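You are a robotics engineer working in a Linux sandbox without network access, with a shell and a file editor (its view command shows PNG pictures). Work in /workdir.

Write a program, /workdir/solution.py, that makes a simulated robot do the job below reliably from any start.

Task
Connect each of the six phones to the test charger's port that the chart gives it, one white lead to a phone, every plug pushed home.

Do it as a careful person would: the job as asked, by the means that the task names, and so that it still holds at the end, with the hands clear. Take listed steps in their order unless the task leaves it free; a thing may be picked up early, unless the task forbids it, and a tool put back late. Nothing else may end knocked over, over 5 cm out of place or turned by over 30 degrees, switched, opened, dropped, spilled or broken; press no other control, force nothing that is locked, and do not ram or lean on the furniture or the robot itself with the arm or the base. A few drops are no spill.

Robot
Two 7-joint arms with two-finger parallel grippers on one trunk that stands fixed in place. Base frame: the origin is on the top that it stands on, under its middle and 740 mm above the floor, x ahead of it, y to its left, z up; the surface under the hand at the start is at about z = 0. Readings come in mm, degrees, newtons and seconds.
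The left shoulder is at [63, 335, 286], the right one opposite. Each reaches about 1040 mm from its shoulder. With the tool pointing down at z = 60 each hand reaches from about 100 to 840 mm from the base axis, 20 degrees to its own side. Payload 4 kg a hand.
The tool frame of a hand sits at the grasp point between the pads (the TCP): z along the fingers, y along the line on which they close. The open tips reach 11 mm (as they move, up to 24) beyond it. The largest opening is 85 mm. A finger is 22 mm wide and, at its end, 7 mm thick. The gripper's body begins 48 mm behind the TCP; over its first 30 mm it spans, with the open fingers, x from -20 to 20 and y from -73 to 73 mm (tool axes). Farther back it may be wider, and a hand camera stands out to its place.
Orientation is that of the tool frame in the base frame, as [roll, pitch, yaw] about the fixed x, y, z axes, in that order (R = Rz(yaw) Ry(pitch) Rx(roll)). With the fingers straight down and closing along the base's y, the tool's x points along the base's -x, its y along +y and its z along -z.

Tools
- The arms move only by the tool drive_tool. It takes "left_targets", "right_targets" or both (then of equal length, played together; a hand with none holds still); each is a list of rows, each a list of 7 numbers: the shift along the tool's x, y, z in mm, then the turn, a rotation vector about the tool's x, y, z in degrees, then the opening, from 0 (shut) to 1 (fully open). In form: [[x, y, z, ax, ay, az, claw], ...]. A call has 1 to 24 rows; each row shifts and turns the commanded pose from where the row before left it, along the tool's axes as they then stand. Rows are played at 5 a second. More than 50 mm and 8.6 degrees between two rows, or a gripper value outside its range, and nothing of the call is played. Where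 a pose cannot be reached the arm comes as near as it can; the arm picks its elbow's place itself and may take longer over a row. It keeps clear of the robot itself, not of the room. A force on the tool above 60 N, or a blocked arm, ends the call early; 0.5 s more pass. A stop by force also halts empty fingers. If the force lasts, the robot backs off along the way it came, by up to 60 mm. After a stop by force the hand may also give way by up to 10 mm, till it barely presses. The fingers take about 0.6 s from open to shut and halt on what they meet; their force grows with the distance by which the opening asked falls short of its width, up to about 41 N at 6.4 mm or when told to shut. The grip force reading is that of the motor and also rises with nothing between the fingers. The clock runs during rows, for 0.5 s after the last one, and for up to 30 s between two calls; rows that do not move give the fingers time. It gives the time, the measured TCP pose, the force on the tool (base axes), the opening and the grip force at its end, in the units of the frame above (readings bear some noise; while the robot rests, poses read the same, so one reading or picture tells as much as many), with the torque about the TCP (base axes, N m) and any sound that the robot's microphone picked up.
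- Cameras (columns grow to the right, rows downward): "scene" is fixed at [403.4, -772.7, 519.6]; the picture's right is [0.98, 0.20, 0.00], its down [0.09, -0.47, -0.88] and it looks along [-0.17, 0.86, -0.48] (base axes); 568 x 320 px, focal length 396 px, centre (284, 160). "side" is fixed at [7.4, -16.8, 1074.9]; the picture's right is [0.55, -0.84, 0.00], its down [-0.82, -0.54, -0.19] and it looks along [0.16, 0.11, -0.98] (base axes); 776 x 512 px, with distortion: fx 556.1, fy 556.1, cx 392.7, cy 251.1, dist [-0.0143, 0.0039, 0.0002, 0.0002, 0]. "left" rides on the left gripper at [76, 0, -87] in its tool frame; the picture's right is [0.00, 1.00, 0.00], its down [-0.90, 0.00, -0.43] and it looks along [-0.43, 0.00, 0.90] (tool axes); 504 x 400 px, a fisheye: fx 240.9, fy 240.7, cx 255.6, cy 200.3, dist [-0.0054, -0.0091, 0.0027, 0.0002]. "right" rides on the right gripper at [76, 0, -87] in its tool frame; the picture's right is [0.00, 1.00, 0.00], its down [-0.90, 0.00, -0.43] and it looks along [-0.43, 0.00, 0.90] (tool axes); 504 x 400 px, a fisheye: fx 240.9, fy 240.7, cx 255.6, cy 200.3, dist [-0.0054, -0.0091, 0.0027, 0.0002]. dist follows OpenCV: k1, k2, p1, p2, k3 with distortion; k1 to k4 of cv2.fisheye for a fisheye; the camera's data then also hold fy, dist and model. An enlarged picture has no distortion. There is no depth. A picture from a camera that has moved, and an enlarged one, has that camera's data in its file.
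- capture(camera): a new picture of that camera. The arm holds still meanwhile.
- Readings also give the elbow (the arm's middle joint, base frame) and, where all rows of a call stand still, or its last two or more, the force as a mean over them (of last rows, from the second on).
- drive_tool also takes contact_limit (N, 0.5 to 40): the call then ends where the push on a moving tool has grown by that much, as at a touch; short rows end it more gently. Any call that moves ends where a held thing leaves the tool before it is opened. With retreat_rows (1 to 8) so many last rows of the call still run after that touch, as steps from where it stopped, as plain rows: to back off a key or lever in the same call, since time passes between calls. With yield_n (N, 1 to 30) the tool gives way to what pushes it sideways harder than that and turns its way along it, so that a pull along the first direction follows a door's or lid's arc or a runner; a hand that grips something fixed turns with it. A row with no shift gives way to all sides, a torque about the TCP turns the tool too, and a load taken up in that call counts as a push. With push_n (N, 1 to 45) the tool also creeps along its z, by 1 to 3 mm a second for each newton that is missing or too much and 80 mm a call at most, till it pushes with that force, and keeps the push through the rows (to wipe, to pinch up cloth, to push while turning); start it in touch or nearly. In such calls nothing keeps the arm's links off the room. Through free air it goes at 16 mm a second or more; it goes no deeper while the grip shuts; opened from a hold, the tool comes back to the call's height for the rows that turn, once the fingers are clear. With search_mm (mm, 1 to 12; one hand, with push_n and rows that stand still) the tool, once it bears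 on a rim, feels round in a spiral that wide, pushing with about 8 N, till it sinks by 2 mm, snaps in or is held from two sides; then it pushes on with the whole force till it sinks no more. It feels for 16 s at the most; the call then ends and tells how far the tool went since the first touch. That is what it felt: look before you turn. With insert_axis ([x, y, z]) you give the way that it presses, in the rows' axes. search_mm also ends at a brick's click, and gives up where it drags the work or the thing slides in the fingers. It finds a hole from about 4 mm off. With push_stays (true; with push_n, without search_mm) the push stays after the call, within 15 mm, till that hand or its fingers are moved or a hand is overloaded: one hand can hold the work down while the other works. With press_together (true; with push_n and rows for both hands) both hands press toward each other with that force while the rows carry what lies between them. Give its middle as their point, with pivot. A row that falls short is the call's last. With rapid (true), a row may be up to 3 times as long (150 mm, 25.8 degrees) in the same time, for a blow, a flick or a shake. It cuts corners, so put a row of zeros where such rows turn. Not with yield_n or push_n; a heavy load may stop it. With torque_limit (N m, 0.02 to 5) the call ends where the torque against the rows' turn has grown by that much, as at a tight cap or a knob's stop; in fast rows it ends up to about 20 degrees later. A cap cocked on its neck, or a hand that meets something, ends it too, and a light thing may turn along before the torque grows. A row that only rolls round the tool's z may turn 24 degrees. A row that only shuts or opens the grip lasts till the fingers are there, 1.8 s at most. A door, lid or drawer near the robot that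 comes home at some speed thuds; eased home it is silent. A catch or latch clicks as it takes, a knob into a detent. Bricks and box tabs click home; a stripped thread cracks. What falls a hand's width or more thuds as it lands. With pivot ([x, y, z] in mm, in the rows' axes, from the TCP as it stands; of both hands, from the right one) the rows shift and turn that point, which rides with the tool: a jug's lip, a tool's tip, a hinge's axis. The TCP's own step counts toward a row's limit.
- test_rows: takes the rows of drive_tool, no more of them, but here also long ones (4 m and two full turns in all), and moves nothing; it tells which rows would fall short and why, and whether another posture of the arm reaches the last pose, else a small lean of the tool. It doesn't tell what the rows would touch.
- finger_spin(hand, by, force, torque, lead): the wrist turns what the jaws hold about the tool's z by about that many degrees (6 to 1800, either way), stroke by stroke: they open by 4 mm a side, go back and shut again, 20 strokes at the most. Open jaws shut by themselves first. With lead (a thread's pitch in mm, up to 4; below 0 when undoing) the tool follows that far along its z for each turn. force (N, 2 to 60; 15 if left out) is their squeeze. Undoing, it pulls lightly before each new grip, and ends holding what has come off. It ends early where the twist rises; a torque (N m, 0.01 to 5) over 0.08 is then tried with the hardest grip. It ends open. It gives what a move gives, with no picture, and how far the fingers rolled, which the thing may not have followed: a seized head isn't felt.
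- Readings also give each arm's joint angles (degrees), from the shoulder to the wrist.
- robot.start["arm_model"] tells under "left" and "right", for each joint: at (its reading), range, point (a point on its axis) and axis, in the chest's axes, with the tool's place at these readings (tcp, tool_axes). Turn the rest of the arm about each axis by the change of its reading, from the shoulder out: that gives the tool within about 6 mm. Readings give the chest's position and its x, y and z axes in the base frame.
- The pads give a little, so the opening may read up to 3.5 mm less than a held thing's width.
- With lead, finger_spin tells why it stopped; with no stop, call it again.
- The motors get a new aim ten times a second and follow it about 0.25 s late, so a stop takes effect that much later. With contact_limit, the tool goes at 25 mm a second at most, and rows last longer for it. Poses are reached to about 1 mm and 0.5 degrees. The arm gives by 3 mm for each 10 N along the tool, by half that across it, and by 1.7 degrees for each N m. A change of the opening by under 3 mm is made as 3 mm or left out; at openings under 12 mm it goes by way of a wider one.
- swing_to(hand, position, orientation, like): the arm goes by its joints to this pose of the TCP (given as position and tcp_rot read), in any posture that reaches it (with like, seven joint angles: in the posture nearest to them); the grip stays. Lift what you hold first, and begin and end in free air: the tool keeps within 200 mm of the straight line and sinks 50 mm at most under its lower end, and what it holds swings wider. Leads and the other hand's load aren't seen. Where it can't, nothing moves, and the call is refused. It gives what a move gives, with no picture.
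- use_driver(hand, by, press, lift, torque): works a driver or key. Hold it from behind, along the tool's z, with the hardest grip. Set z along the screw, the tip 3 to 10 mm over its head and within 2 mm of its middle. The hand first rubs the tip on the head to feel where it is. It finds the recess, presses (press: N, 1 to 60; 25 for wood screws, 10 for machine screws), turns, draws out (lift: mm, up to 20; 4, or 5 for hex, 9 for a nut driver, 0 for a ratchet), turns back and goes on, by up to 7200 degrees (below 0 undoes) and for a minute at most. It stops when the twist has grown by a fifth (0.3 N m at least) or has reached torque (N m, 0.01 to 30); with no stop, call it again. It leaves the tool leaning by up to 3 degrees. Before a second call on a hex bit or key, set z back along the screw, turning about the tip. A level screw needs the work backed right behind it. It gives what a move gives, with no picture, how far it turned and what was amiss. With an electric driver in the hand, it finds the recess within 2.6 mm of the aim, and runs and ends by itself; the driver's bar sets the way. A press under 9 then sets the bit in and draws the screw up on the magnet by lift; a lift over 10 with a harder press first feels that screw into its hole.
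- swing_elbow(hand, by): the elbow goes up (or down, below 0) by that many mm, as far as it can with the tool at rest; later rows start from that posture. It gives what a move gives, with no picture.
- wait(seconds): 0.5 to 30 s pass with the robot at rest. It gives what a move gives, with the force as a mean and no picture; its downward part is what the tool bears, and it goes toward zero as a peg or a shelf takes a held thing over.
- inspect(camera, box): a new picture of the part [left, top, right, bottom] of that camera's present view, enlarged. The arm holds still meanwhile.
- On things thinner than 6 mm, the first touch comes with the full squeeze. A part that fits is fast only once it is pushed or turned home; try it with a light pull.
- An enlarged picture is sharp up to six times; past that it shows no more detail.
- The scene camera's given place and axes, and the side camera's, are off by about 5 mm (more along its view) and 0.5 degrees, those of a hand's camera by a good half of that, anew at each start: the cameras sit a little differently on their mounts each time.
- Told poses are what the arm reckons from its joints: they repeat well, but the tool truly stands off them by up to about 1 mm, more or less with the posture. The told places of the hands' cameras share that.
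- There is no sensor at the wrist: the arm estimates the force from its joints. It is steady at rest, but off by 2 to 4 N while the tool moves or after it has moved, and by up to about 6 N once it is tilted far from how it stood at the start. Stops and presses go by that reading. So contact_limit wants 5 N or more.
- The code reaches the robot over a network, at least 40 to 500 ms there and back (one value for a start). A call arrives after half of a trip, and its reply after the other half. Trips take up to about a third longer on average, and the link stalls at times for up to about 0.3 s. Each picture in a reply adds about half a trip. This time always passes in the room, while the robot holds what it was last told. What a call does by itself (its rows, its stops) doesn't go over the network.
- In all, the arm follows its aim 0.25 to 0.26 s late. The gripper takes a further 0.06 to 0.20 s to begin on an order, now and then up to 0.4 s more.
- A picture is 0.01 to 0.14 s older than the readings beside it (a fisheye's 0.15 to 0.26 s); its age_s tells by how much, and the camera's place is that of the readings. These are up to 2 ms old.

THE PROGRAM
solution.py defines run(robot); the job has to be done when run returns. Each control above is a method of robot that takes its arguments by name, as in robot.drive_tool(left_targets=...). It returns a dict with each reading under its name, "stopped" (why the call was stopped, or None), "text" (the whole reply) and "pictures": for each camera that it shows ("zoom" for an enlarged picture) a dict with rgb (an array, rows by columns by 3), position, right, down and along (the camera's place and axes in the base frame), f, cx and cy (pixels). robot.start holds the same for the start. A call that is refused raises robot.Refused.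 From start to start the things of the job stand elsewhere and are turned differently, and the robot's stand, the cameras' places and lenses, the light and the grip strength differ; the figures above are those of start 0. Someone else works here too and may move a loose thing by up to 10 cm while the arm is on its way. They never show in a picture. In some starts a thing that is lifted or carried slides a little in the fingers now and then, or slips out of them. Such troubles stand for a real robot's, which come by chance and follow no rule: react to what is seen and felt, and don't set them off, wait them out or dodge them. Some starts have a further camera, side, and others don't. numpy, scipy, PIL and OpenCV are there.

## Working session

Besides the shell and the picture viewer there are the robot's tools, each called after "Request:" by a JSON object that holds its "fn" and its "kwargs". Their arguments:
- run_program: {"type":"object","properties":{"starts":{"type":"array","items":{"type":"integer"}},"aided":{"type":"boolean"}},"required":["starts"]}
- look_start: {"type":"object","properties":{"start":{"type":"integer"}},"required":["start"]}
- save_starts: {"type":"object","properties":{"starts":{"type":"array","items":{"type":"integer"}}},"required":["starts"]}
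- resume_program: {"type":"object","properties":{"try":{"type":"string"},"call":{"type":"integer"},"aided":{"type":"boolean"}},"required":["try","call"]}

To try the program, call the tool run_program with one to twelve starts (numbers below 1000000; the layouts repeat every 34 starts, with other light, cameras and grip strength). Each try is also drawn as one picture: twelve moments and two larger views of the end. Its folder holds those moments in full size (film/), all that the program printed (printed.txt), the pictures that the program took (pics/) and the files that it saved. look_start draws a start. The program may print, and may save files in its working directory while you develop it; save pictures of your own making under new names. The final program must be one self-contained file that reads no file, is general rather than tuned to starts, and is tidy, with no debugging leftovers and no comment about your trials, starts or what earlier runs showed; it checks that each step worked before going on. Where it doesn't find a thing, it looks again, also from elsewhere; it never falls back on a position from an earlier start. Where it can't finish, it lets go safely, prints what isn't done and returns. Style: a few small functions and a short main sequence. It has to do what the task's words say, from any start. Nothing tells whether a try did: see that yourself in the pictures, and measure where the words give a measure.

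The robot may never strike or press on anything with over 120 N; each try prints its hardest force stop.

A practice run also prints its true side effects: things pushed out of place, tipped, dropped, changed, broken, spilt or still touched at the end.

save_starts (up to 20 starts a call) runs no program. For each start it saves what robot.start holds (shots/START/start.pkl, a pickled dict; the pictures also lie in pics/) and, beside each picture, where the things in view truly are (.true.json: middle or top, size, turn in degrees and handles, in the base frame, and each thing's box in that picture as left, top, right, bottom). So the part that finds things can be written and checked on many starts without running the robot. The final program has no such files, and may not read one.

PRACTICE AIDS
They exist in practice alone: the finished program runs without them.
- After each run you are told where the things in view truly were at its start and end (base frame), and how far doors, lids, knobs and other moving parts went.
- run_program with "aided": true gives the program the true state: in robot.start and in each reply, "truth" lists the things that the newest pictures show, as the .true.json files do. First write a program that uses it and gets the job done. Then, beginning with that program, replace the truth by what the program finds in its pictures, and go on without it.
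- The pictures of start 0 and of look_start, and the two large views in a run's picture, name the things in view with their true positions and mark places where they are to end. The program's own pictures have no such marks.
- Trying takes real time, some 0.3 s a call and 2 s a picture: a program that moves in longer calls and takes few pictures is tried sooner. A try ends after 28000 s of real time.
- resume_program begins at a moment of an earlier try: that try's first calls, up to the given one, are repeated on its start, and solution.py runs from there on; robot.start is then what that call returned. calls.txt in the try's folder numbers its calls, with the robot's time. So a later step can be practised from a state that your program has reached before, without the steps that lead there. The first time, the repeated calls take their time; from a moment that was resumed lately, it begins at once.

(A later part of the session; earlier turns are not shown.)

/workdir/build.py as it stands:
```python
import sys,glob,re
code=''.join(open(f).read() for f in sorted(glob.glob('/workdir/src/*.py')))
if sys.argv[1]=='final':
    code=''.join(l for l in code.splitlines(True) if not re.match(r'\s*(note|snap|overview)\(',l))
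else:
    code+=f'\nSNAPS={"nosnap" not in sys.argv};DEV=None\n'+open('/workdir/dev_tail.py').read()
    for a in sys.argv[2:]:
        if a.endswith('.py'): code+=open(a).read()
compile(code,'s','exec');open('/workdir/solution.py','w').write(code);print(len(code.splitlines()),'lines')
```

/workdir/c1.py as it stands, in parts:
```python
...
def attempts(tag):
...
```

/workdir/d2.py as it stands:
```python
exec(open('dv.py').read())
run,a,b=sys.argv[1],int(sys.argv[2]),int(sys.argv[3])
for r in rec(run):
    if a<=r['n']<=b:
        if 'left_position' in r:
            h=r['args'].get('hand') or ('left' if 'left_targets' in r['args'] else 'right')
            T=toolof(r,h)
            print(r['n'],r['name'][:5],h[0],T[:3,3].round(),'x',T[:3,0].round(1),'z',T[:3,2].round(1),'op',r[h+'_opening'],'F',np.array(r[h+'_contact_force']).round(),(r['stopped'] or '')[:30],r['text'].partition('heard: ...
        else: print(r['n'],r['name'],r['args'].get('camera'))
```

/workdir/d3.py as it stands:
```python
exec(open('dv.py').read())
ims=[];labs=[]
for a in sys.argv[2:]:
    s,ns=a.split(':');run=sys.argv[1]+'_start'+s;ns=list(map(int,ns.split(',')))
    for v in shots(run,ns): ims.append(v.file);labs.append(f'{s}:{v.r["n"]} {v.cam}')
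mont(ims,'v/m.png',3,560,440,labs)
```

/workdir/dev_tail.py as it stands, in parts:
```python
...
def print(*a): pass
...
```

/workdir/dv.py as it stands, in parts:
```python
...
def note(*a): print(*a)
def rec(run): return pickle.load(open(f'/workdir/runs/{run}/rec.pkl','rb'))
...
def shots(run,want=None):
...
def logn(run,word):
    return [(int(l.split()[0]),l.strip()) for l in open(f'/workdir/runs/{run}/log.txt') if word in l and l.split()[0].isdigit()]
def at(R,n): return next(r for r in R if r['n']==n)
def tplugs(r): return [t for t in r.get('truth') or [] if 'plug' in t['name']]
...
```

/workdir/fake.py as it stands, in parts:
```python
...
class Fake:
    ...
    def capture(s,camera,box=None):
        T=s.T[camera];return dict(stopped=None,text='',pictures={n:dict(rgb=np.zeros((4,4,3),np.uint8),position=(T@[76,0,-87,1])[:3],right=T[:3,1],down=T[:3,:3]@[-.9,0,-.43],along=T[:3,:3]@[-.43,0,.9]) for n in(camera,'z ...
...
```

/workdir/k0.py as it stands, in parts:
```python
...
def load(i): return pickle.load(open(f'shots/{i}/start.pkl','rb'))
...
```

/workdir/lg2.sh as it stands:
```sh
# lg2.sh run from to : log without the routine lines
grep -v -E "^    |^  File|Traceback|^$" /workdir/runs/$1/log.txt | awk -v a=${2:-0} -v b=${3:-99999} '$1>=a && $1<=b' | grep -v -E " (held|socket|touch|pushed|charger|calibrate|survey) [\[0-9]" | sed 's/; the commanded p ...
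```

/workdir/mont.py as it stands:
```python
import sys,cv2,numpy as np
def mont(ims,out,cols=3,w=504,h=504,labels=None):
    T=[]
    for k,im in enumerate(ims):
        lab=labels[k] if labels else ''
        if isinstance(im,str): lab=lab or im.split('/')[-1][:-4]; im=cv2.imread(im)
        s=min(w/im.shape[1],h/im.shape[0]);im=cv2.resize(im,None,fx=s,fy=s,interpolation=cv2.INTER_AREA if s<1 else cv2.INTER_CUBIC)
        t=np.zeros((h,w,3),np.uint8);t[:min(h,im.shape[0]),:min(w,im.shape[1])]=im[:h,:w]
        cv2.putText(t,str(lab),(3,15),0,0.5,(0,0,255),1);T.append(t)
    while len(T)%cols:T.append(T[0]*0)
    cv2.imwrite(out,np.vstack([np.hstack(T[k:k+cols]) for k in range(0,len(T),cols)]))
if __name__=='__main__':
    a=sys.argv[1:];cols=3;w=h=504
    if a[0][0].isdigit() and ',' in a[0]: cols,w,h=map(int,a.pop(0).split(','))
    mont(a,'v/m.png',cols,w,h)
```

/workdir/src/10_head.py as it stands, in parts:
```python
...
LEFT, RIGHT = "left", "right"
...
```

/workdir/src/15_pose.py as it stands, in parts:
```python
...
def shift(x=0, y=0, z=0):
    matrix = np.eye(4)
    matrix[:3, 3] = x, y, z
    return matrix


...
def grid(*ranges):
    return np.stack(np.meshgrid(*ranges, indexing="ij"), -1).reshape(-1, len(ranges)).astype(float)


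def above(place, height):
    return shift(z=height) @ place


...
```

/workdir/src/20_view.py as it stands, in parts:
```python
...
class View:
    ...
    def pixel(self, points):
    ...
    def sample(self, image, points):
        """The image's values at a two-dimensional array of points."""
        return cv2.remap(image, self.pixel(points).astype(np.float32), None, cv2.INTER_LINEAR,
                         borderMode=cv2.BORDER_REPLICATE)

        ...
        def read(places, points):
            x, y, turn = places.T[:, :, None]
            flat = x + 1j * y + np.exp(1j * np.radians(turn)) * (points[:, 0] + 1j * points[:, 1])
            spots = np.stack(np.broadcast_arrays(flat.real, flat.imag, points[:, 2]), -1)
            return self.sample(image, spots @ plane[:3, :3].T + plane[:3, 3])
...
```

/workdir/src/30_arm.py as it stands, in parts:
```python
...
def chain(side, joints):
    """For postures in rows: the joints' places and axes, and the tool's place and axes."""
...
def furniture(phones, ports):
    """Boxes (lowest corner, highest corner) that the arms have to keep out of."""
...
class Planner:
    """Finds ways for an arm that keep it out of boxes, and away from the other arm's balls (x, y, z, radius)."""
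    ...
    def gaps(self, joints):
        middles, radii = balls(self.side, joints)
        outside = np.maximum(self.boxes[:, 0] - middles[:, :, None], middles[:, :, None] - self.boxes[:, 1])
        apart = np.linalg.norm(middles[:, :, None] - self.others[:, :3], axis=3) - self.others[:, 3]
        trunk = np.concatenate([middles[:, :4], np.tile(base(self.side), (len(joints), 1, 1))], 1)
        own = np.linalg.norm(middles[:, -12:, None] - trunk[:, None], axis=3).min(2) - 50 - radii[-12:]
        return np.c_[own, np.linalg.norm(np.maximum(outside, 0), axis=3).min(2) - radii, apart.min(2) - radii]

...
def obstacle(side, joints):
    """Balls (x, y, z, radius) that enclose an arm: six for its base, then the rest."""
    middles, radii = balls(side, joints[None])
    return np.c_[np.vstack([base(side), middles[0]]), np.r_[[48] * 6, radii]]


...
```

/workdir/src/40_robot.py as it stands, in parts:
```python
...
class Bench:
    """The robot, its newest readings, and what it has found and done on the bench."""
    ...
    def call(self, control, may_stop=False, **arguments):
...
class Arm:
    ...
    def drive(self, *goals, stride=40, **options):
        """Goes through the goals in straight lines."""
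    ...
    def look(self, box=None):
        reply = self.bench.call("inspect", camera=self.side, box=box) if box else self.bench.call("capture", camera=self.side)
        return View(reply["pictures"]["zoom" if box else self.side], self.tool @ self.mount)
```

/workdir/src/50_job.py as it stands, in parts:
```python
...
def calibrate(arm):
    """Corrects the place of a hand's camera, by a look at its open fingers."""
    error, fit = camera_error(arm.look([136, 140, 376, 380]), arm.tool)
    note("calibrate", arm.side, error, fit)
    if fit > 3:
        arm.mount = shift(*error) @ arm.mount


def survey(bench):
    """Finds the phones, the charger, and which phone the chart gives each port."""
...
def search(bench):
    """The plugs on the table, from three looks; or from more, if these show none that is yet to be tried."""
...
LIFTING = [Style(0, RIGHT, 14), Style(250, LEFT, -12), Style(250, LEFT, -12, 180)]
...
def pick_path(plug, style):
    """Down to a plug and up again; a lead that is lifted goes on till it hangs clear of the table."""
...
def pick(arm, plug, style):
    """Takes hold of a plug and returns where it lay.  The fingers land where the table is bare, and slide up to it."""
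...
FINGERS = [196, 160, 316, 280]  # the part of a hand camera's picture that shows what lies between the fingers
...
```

View /workdir/v/m.png

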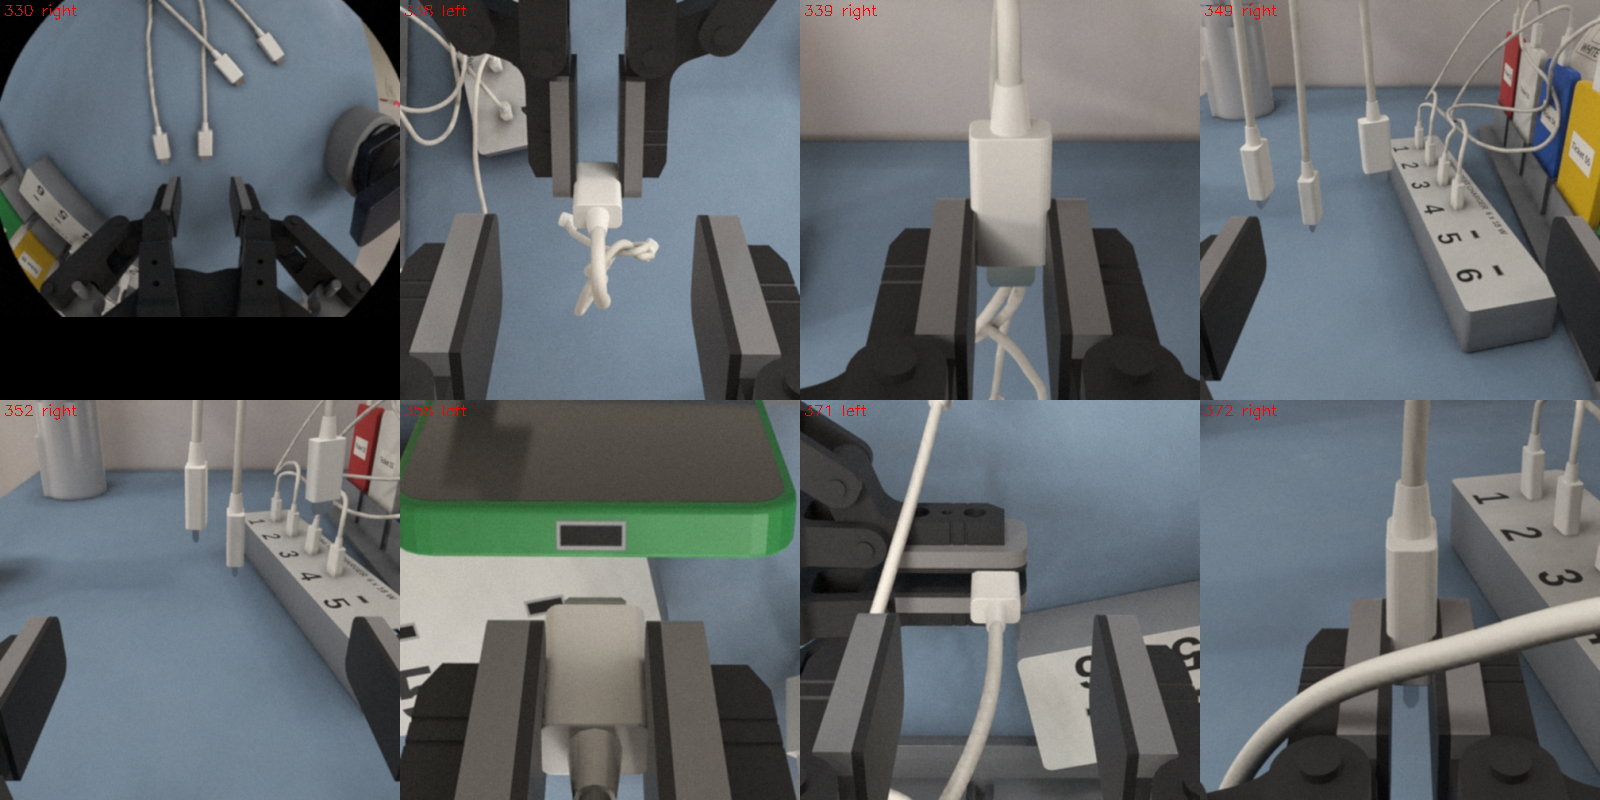

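```bash
cd /workdir
python3 - <<'E'
import json,glob
for s in (9,13):
    T={}
    for f in glob.glob(f'shots/{s}/pics/*.true.json'):
        d=json.load(open(f))
        for t in (d if isinstance(d,list) else d.get('things',d)):
            T[t['name']]=t
    for k in sorted(T):
        if 'plug' not in k: print(s,T[k])
    print([ (k,T[k]['centre']) for k in sorted(T) if 'plug' in k])
E
```

```text
9 {'name': 'white charging lead', 'centre': [399.0, -331.0, 2.0], 'corners': [[379.0, -407.0, 2.0], [412.0, -408.0, 2.0], [423.0, -241.0, 4.0], [381.0, -240.0, 4.0]], 'top_z': 4.0, 'box': [12, 136, 55, 167]}
[('charging lead plug', [209.0, -89.0, 4.0])]
13 {'name': 'white charging lead', 'centre': [308.0, -107.0, 2.0], 'corners': [[280.0, -180.0, 2.0], [317.0, -182.0, 2.0], [340.0, -20.0, 4.0], [301.0, -14.0, 5.0]], 'top_z': 5.0, 'box': [8, 127, 45, 160]}
[('charging lead plug', [240.0, 100.0, 4.0])]
```

```bash
cd /workdir; cat > d4.py <<'E'
exec(open('dv.py').read())
def ortho(views,y0):
    P=grid(np.arange(520,-60,-1.5),np.arange(y0+480,y0-520,-1.5),[2]).reshape(-1,len(np.arange(y0+480,y0-520,-1.5)),3)
    best=np.full(P.shape[:2],-9.);out=np.zeros(P.shape,np.uint8)
    for v in views:
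        d=P-v.position;c=(d@v.axes[:,2])/np.linalg.norm(d,axis=2);px=v.pixel(P)
        ok=(px[...,0]>5)&(px[...,0]<499)&(px[...,1]>2)&(px[...,1]<232+0*px[...,0])|((px[...,1]<300)&(abs(px[...,0]-255)<85))
        w=np.where(ok&(px[...,1]>2)&(c>0.45),100/np.linalg.norm(d,axis=2),-10)
        im=v.sample(v.picture['rgb'],P);m=w>best;out[m]=im[m];best[m]=w[m]
    return out
if __name__=='__main__':
    fs=[];labs=[]
    for s in sys.argv[2:]:
        run=f'{sys.argv[1]}_start{s}';n=logn(run,' plugs ')[0][0];y0=pickle.load(open(f'runs/{run}/state.pkl','rb'))['phones'][1]
        V=shots(run,lambda r:r['name']=='capture' and r['n']<=n)[-3:]
        cv2.imwrite(f'v/o{s}.png',ortho(V,y0)[...,::-1]);fs.append(f'v/o{s}.png');labs.append(s)
    mont(fs,'v/m.png',3,667,387,labs)
E
python3 d4.py 021 0 2 3 7 9 10 11 12 13 15 18 25
```

```text
(no output)
```

View /workdir/v/m.png

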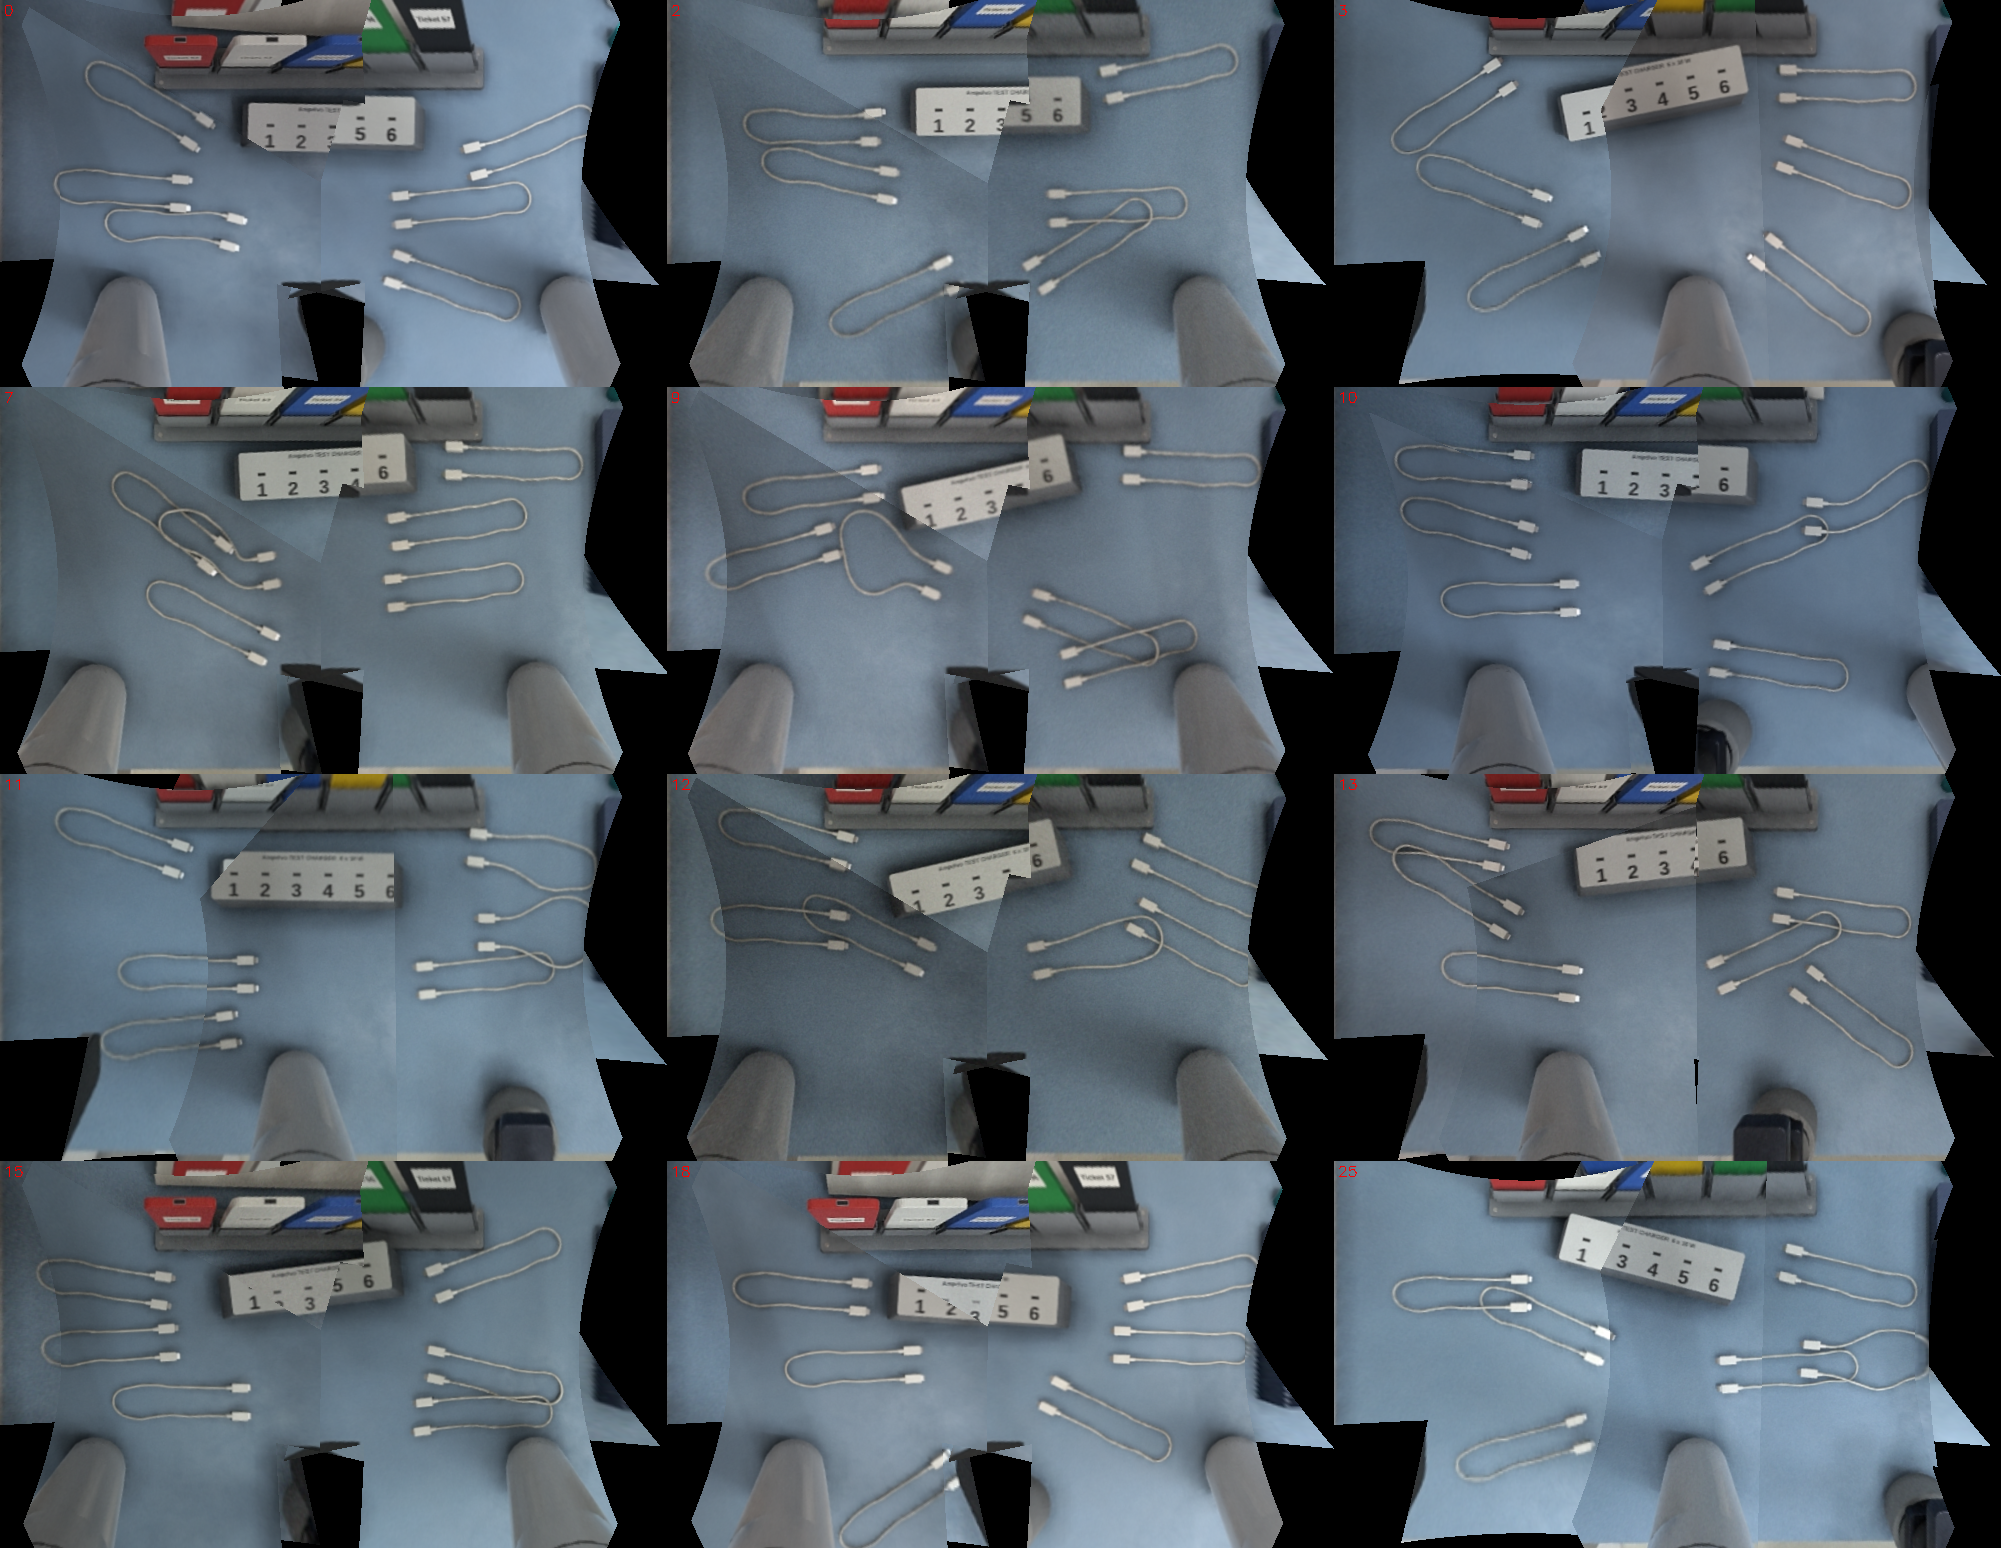

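```bash
cd /workdir; cat > d5.py <<'E'
exec(open('dv.py').read())
# crossing places from the mosaic: (start, col,row in tile)
C=[(2,465,215),(7,190,150),(9,470,255),(10,480,135),(11,545,185),(12,150,135),(12,480,165),(13,85,80),(13,490,145),(15,520,235),(25,165,140),(25,510,205)]
fs=[];labs=[]
for s,c,r in C:
    run=f'021_start{s}';y0=pickle.load(open(f'runs/{run}/state.pkl','rb'))['phones'][1]
    p=np.array([520-1.5*r,y0+480-1.5*c,2])
    picks=[(n,l) for n,l in logn(run,' pick ')]
    # last moment at which no plug near the crossing has been picked
    end=9999
    for n,l in picks:
        q=np.array([float(x) for x in l.split('[')[1].split(']')[0].split()])
        if np.linalg.norm(q[:2]-p[:2])<200: end=n;break
    V=shots(run,lambda r:r['name']=='capture' and r['args']['camera']!='side' and r['n']<=end)
    def q(v):
        px=v.pixel(p);d=p-v.position
        return np.linalg.norm(d)**2/max(-d[2],1)+1e4*(not(30<px[0]<474 and 15<px[1]<235))+1e4*(d@v.axes[:,2]<0)
    v=min(V,key=q)
    P=grid(np.arange(60,-60,-.3)+p[0],np.arange(60,-60,-.3)+p[1],[2]).reshape(400,400,3)
    im=cv2.remap(v.picture['rgb'],v.pixel(P).astype(np.float32),None,cv2.INTER_CUBIC)
    f=f'v/o{len(fs)}.png';cv2.imwrite(f,im[...,::-1]);fs.append(f);labs.append(f'{s} n{v.r["n"]} d{np.linalg.norm(p-v.position):.0f}')
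mont(fs,'v/m.png',4,400,400,labs)
E
python3 d5.py
```

```text
(no output)
```

View /workdir/v/m.png

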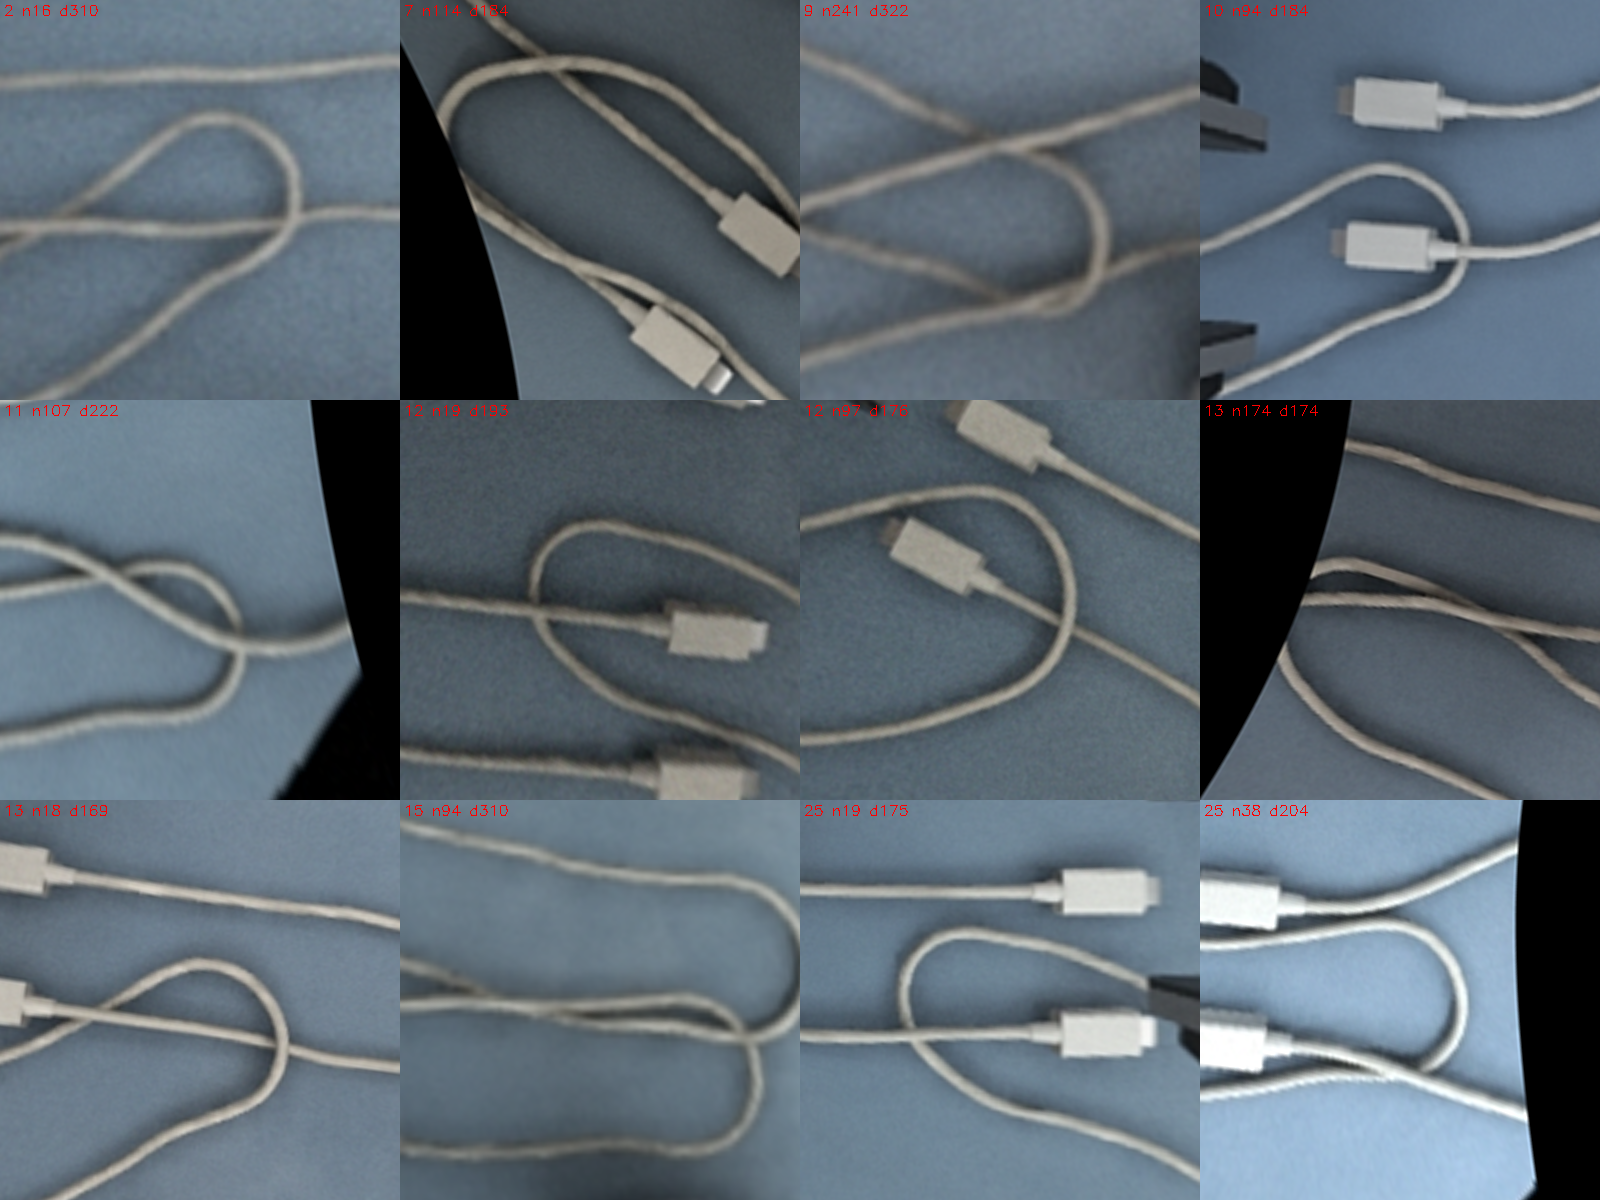

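```bash
cd /workdir
cat > d6.py <<'E'
exec(open('dv.py').read())
seen=set()
for f in sorted(glob.glob(f'runs/{sys.argv[1]}_start*/log.txt')):
    run=f.split('/')[1];R=None
    for l in open(f):
        if 'REFUSED swing' in l:
            v=[np.array([float(x) for x in p.split(']')[0].split()]) for p in l.split('[')[1:]]
            key=(run,tuple((v[0]/10).round()),tuple((v[1]/10).round()))
            if key in seen: continue
            seen.add(key);n=int(l.split()[0]);R=R or rec(run);r=[x for x in R if x['n']<n and 'left_position' in x][-1]
            side=LEFT if abs(np.array(r['left_joint angles'])-v[0]).max()<.2 else RIGHT;o=RIGHT if side==LEFT else LEFT
            Q=np.linspace(v[0],v[1],21);T=chain(side,Q)[2]
            P=Planner(side,v[0],furniture(np.array([468,2000,0]),[])[-2:],obstacle(o,np.array(r[o+'_joint angles'])),1e9);g=P.gaps(Q)
            print(run[4:],n,side[0],v[0].astype(int),v[1].astype(int),'astray %.0f sink %.0f own %.0f pole %.0f other %.0f'%(np.linalg.norm(T-np.linspace(T[0],T[-1],21),axis=1).max(),T[[0,-1],2].min()-T[:,2].min(),g[:,:12].min(),g[:,12:38].min(),g[:,38:].min()))
E
python3 d6.py 021 | sed 's/  */ /g'; grep -h REFUSED runs/021*/log.txt | cut -c10-80 | sed 's/\[.*//' | sort | uniq -c
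```

```text
start10 99 r [ 46 8 -10 79 1 92 -151] [-12 -2 -54 109 -67 45 86] astray 66 sink 6 own 198 pole 164 other 206
start11 147 l [-16 23 6 79 0 83 22] [ 81 -27 50 136 24 63 134] astray 74 sink 0 own 20 pole 253 other 75
start11 148 l [ 34 -6 27 108 14 75 75] [ 90 -33 51 136 28 67 124] astray 16 sink 0 own 20 pole 262 other 74
start12 102 r [ 128 18 108 90 -18 96 -139] [ 54 7 25 82 -37 98 -54] astray 39 sink 16 own 155 pole 143 other 310
start12 102 r [ 128 18 108 90 -18 96 -139] [ 86 11 62 95 -32 85 -81] astray 13 sink 0 own 155 pole 144 other 352
start12 102 r [ 128 18 108 90 -18 96 -139] [133 2 92 99 -28 61 -38] astray 17 sink 5 own 155 pole 147 other 293
start12 102 r [ 128 18 108 90 -18 96 -139] [ 84 10 62 95 -33 88 -81] astray 16 sink 2 own 155 pole 145 other 358
start15 347 l [ 44 10 -31 81 39 43 23] [ 33 5 -52 93 76 0 9] astray 52 sink 0 own 296 pole 57 other 18
start2 443 l [-45 3 -80 79 -24 88 -32] [ -90 -27 -134 54 -27 75 -53] astray 53 sink 0 own 258 pole 69 other 256
start3 261 r [ 9 38 -48 97 -15 58 -26] [ 63 55 -39 71 35 64 126] astray 22 sink 0 own 244 pole 127 other 5
start3 262 r [ 36 47 -43 84 10 61 50] [ 63 55 -39 71 35 64 126] astray 8 sink 0 own 275 pole 127 other 5
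start3 263 r [ 40 55 -50 64 21 85 63] [ 59 58 -50 71 44 69 121] astray 11 sink 0 own 297 pole 146 other 4
start3 264 r [ 32 58 -58 68 28 86 96] [ 55 64 -65 71 57 77 114] astray 14 sink 0 own 288 pole 148 other 5
start3 265 r [ 43 65 -65 69 47 83 104] [ 53 69 -75 71 65 82 111] astray 4 sink 0 own 296 pole 148 other 4
start7 24 r [ 39 2 -12 86 0 91 -142] [-12 -2 -54 109 -67 45 86] astray 66 sink 10 own 189 pole 165 other 207
start9 98 r [ 35 0 -14 88 0 91 -141] [-12 -2 -54 109 -67 45 86] astray 67 sink 11 own 183 pole 164 other 209
    157    REFUSED swing_to it found no way there; nothing moved 
```

```bash
cd /workdir; python3 d2.py 021_start12 97 104; ./lg2.sh 021_start12 90 104 200 | head -8;  python3 d2.py 021_start10 96 101; python3 - <<'E'
exec(open('dv.py').read())
for run,n in(('021_start12',101),('021_start10',98)):
    r=at(rec(run),n);print([t['centre'] for t in tplugs(r) if t['centre'][2] not in(51,159)],r['right_elbow'])
E
```

```text
97 capture right
98 drive r [ 296. -202.   39.] x [-0.5 -0.9  0. ] z [-0. -0. -1.] op 21.7 F [1. 1. 2.]  
99 drive r [ 294. -212.   27.] x [-0.5 -0.9 -0. ] z [ 0.  0. -1.] op 22.0 F [2. 5. 8.]  
100 drive r [ 295. -213.   27.] x [-0.5 -0.9 -0. ] z [ 0.  0. -1.] op 13.3 F [4. 2. 8.]  
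101 drive r [267. -92. 401.] x [-0.5 -0.9  0. ] z [-0. -0. -1.] op 13.3 F [-0. -0.  0.]  
102 wait r [267. -92. 401.] x [-0.5 -0.9  0. ] z [-0. -0. -1.] op 13.3 F [-1. -1. -0.]  
103 drive l [520. 335. 520.] x [0.7 0.  0.7] z [ 0.7  0.  -0.7] op 34.6 F [-1.  1.  0.]  
104 wait r [267. -92. 401.] x [-0.5 -0.9  0. ] z [-0. -0. -1.] op 13.3 F [-0. -0. -0.]  
 94 261 plugs 3 ([311.0 222.0 -97.0] [268.0 92.0 -115.0] [231.0 111.0 -115.0] [262.0 -74.0 103.0] [221.0 -84.0 104.0] [266.0 225.0 -96.0] [323.0 -246.0 62.0] [381.0 -235.0 64.0] [285.0 -227.0 62.0] [4
 97 272 pick [285.3 -226.9 62.2] ([284.2 -225.8 62.2]) (0 right 14 0 0 0) [5.6 10.6 0.00]
100 281 closed right [13.3]
101 284 --- 2 pass_first_plug
102 284 REFUSED swing_to it found no way there; nothing moved [128.5 18.8 108.1 90.1 -18.1 96.6 -139.1] [54.4 7.6 25.5 82.3 -37.0 98.6 -54.9] [246.9 -9.1 452.3]
102 284 REFUSED swing_to it found no way there; nothing moved [128.5 18.8 108.1 90.1 -18.1 96.6 -139.1] [86.1 11.9 62.0 95.0 -32.1 85.9 -81.7] [279.7 -36.9 354.3]
102 284 REFUSED swing_to it found no way there; nothing moved [128.5 18.8 108.1 90.1 -18.1 96.6 -139.1] [133.0 2.0 92.3 99.9 -28.1 61.6 -38.1] [287.5 34.4 387.0]
102 284 REFUSED swing_to it found no way there; nothing moved [128.5 18.8 108.1 90.1 -18.1 96.6 -139.1] [84.2 10.2 62.0 95.0 -33.5 88.1 -81.1] [275.9 -44.2 367.6]
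96 drive r [ 306. -130.   27.] x [-0.1 -1.  -0. ] z [ 0.  0. -1.] op 21.6 F [-0.  3.  5.]  
97 drive r [ 308. -132.   27.] x [-0.1 -1.   0. ] z [ 0. -0. -1.] op 8.3 F [2. 0. 6.]  
98 drive r [266. -21. 403.] x [-0.1 -1.   0. ] z [-0. -0. -1.] op 8.3 F [ 0. -0. -0.]  
99 swing r [254.  63. 463.] x [ 1.  -0.   0.2] z [ 0.2  0.6 -0.8] op 8.3 F [-2.  2. -0.]  
100 swing r [265. 135. 453.] x [0.  0.5 0.9] z [-0.   0.9 -0.5] op 8.3 F [-3.  1. -2.]  
101 drive l [520. 335. 519.] x [0.7 0.  0.7] z [ 0.7  0.  -0.7] op 34.6 F [-2. -1.  1.]  
[[230.0, 109.0, 4.0], [267.0, 90.0, 4.0], [265.0, 223.0, 4.0], [310.0, 221.0, 4.0], [193.0, -477.0, 4.0], [352.0, -228.0, 4.0], [259.0, -106.0, 379.0], [162.0, -126.0, 24.0]] [-17.0, -211.1, 681.9]
[[185.0, 224.0, 4.0], [227.0, 224.0, 4.0], [272.0, 296.0, 4.0], [313.0, 285.0, 4.0], [92.0, -2.0, 4.0], [133.0, -9.0, 4.0], [223.0, -3.0, 4.0], [263.0, 6.0, 4.0]] [106.0, -289.0, 702.1]
```

```bash
cd /workdir; python3 - <<'E'
import sys;sys.argv=['x']
exec(open('c1.py').read().split("if __name__")[0])
A=attempts('021')
for s in sorted({a['run'] for a in A}):
    B=[a for a in A if a['run']==s and a['ok']]
    print(s[9:],' '.join(a['kind']+'%.1f/'%-a['touch'][2]+'/'.join('%.1f'%-p[3] for p in a['push'][:-1]) for a in B))
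E
python3 - <<'E'
exec(open('/workdir/dv.py').read())
R=rec('021_start0')
for n in (218,): print(at(R,n)['text'][:900])
E
```

```text
0 p5.9/6.1/3.3 c6.2/6.0/6.0 p5.6/4.4 c6.1/5.1 p5.3/3.1 c6.2/5.8/4.8 p5.8/5.5/4.7 c5.5/5.3 p5.9/5.8/3.6 c4.4/ p6.1/6.3 c4.9/
10 p5.5/3.9 c5.8/4.9
11 p5.5/3.6 c5.2/4.7 p5.6/4.6 c5.1/4.6 p6.2/4.9/4.4 c4.5/ p5.8/5.5 c5.3/4.9 p5.9/4.9 c6.6/5.6/4.2 p5.8/2.7 c4.2/
12 p5.8/4.7 c5.9/4.8/4.8
13 p5.6/2.8 c5.0/3.4 p5.1/ c5.8/5.4/2.3 p6.2/4.8 c5.6/4.3/3.1 p5.0/ c4.6/ p5.9/4.3
15 p6.5/6.5/6.5 c4.4/3.3 p5.2/3.5 c5.9/4.7 p5.1/2.9 c6.1/5.0 p6.0/5.8 c5.6/4.6 p6.2/4.5 c6.0/4.9 p6.1/4.0/3.9 c4.8/
18 p5.6/ c6.5/6.2/6.2 p4.9/ c4.7/ p5.7/4.5/4.5 c5.8/4.8 p7.0/3.2 c5.6/4.8 p4.8/3.3 c5.6/5.3 p6.6/5.9/4.6 c6.0/4.8
2 p4.6/ c5.8/4.6 p6.4/4.4 c4.8/ p5.4/4.3 c5.8/4.4 p6.5/6.4/6.3 c5.9/4.7 p6.0/5.3/4.0 c6.2/5.8/4.6 p6.0/5.6/4.6 c6.1/5.3/4.5
25 p6.3/4.6 c4.9/ p4.8/ c5.1/ p4.6/ c4.4/ p4.5/ c6.0/6.0/5.8 p4.7/ c5.3/ p6.0/4.8 c4.6/
3 p6.2/5.0/5.0 c3.8/ p6.8/6.5/3.7 c4.8/ p6.0/4.9 c4.9/2.6 p4.7/ c5.2/3.5 p4.8/ c5.5/ p5.0/ c4.3/
7 p4.9/2.8 c5.7/5.4/2.2 p4.3/ c5.9/3.2 p5.7/4.3
9 p4.7/ c3.9/ p5.8/4.3 c4.6/ p6.8/6.1 c5.3/ p6.6/6.5/6.5 c5.6/3.7 p6.2/5.5 c5.0/
clock: 504.3
left_position: [267.2, -46.6, 156.0]
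left_tcp_rot: [173.8, -2.2, 179.9]
left_contact_force: [0.4, 0.3, 1.9]
left_mean force: [0.48, 0.25, 1.87]
left_ft_torque: [-0.12, -0.06, 0.06]
left_opening: 13.3
left_grasp_force: 40.7
left_joint angles: [55.2, 30.8, -9.8, 95.8, 6.6, 60.6, 112.7]
left_elbow: [187.2, 157.0, 648.1]
right_position: [267.2, -58.2, 117.9]
right_tcp_rot: [174.9, -90.0, 95.1]
right_contact_force: [-3.7, 1.1, 0.4]
right_mean force: [-3.8, 1.18, 0.42]
right_ft_torque: [0.3, -0.27, -0.23]
right_opening: 34.3
right_grasp_force: 0.1
right_joint angles: [-61.5, 111.0, -54.3, 138.9, -13.4, 6.4, 144.0]
right_elbow: [242.0, -680.0, 140.0]
right joints allow a turn about the tool's z of: [360.0, -120.0]
chest position: [-0.1, -0.0, 285.8]
chest axes: [[1.0, 0.0, 0.0], [0.0, 1.0, 0.0], [0.0, 0.0, 1.0]]
```

```bash
cd /workdir; cp -r src src_021; cat > x2.py <<'E'

def show(bench, tag):
    r = bench.robot.capture(camera='scene')
    t = [[int(c) for c in t['centre']] for t in r['truth'] if 'plug' in t['name']]
    note(tag, [p for p in t if p not in SEEN]); SEEN[:] = [p for p in t if p[2] < 7]
SEEN = []
def shake(arm, v, n):
    rows = [[*v, 0, 0, 0, 0], [*(-np.array(v)).tolist(), 0, 0, 0, 0]] * n + [[0] * 7] * 5
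    arm.bench.call('drive_tool', right_targets=rows, rapid=True, may_stop=True)
    arm.bench.call('wait', seconds=2)
def DEV(robot):
    b = Bench(robot); calibrate(b.right); survey(b); R = b.right
    key = (round(b.phones[1] / 50), round(b.charger[0] / 5), round(b.charger[1] / 5)); note(key, b.charger)
    y0 = b.phones[1]
    plugs = search(b)
    want = {9: (168, -76), 12: (285, -227), 2: (85, -20), 15: (160, -140)}
    s = 9 if b.charger[2] > 10 and y0 < 20 else 12 if b.charger[2] > 10 else 2 if y0 > 20 else 15
    plug = min(plugs, key=lambda p: np.linalg.norm(p[:2] - want[s])); note('start', s, plug)
    show(b, 'before')
    plug = pick(R, plug, LIFTING[0]); R.drive(*pick_path(plug, LIFTING[0])[2:]); show(b, 'lifted')
    def probe(tag):
        for d in ((0, 0, 20), (0, 30, -20)):
            g = shift(*d) @ R.tool; here = R.tool
            try:
                b.call('swing_to', hand=RIGHT, position=g[:3, 3].tolist(), orientation=Rotation.from_matrix(g[:3, :3]).as_euler('xyz', degrees=True).tolist(), like=R.read('joint angles').tolist())
                note(tag, d, 'ok'); R.drive(here)
            except b.robot.Refused: pass
    probe('low')
    R.drive(above(R.tool, 60)); show(b, 'higher'); probe('high')
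    shake(R, [0, 0, -70], 4); show(b, 'vertical 70')
    shake(R, [0, 0, -140], 4); show(b, 'vertical 140')
    shake(R, [0, 80, 0], 4); show(b, 'side 80')
    note('opening', R.read('opening')); R.look(FINGERS)
E
for s in 2 9 12 15; do grep -E " (plugs|survey) " runs/021_start$s/log.txt | head -3 | tail -2 | cut -c1-330| sed 's/\.0//g'; done
```

```text
  8    19 survey [467.8 -6.4 0.38] 1.61 0.86 [352.2 -27.6 0.45] 1.77
 16    54 plugs 3 ([351 166 -85] [310 170 -89] [266 142 -100] [225 146 -103] [188 -119 92] [128 62 -67] [232 -116 93] [90 45 -68] [128 -79 122] [92 -102 123] [374 -200 101] [414 -192 101])
  7    20 survey [467.6 -6.2 00] 1.70 0.89 [366.1 -9.9 13.5] 1.67
 15    57 plugs 3 ([355 168 -83] [396 172 -84] [308 240 -74] [252 63 -116] [208 -90 72] [214 82 -115] [168 -76 67] [268 226 -74] [122 -129 -80] [80 -139 106] [381 -225 87] [123 -132 108] [423 -228 86])
  8    22 survey [466.9 -2.2 -0.75] 1.57 0.95 [365.5 7.3 12.9] 1.73
 16    56 plugs 3 ([386 222 -105] [311 223 -97] [268 92 -115] [231 111 -115] [262 -74 103] [221 -83 103] [266 225 -96] [426 211 -104] [323 -245 62] [380 -235 64] [285 -226 62] [418 -252 64])
  7    18 survey [420.4 -6.4 -0.38] 1.72 15 [334 6.1 8.2] 1.83
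 15    51 plugs 3 ([348 229 -99] [306 235 -99] [270 224 -87] [228 222 -87] [182 115 -91] [140 115 -91] [235 -183 77] [194 -182 79] [159 -164 97] [117 -162 98] [318 -194 110] [357 -180 110])
```

```bash
cd /workdir; python3 - <<'E'
s=open('x2.py').read()
s=s.replace("2: (85, -20), 15: (160, -140)","2: (128, -79), 15: (159, -164)").replace("s = 9 if b.charger[2] > 10 and y0 < 20 else 12 if b.charger[2] > 10 else 2 if y0 > 20 else 15","s = 15 if b.phones[0] < 440 else 2 if b.charger[2] < 5 else 9 if b.charger[1] < -2 else 12")
open('x2.py','w').write(s)
E
python3 build.py dev x2.py
```

```text
1160 lines
```

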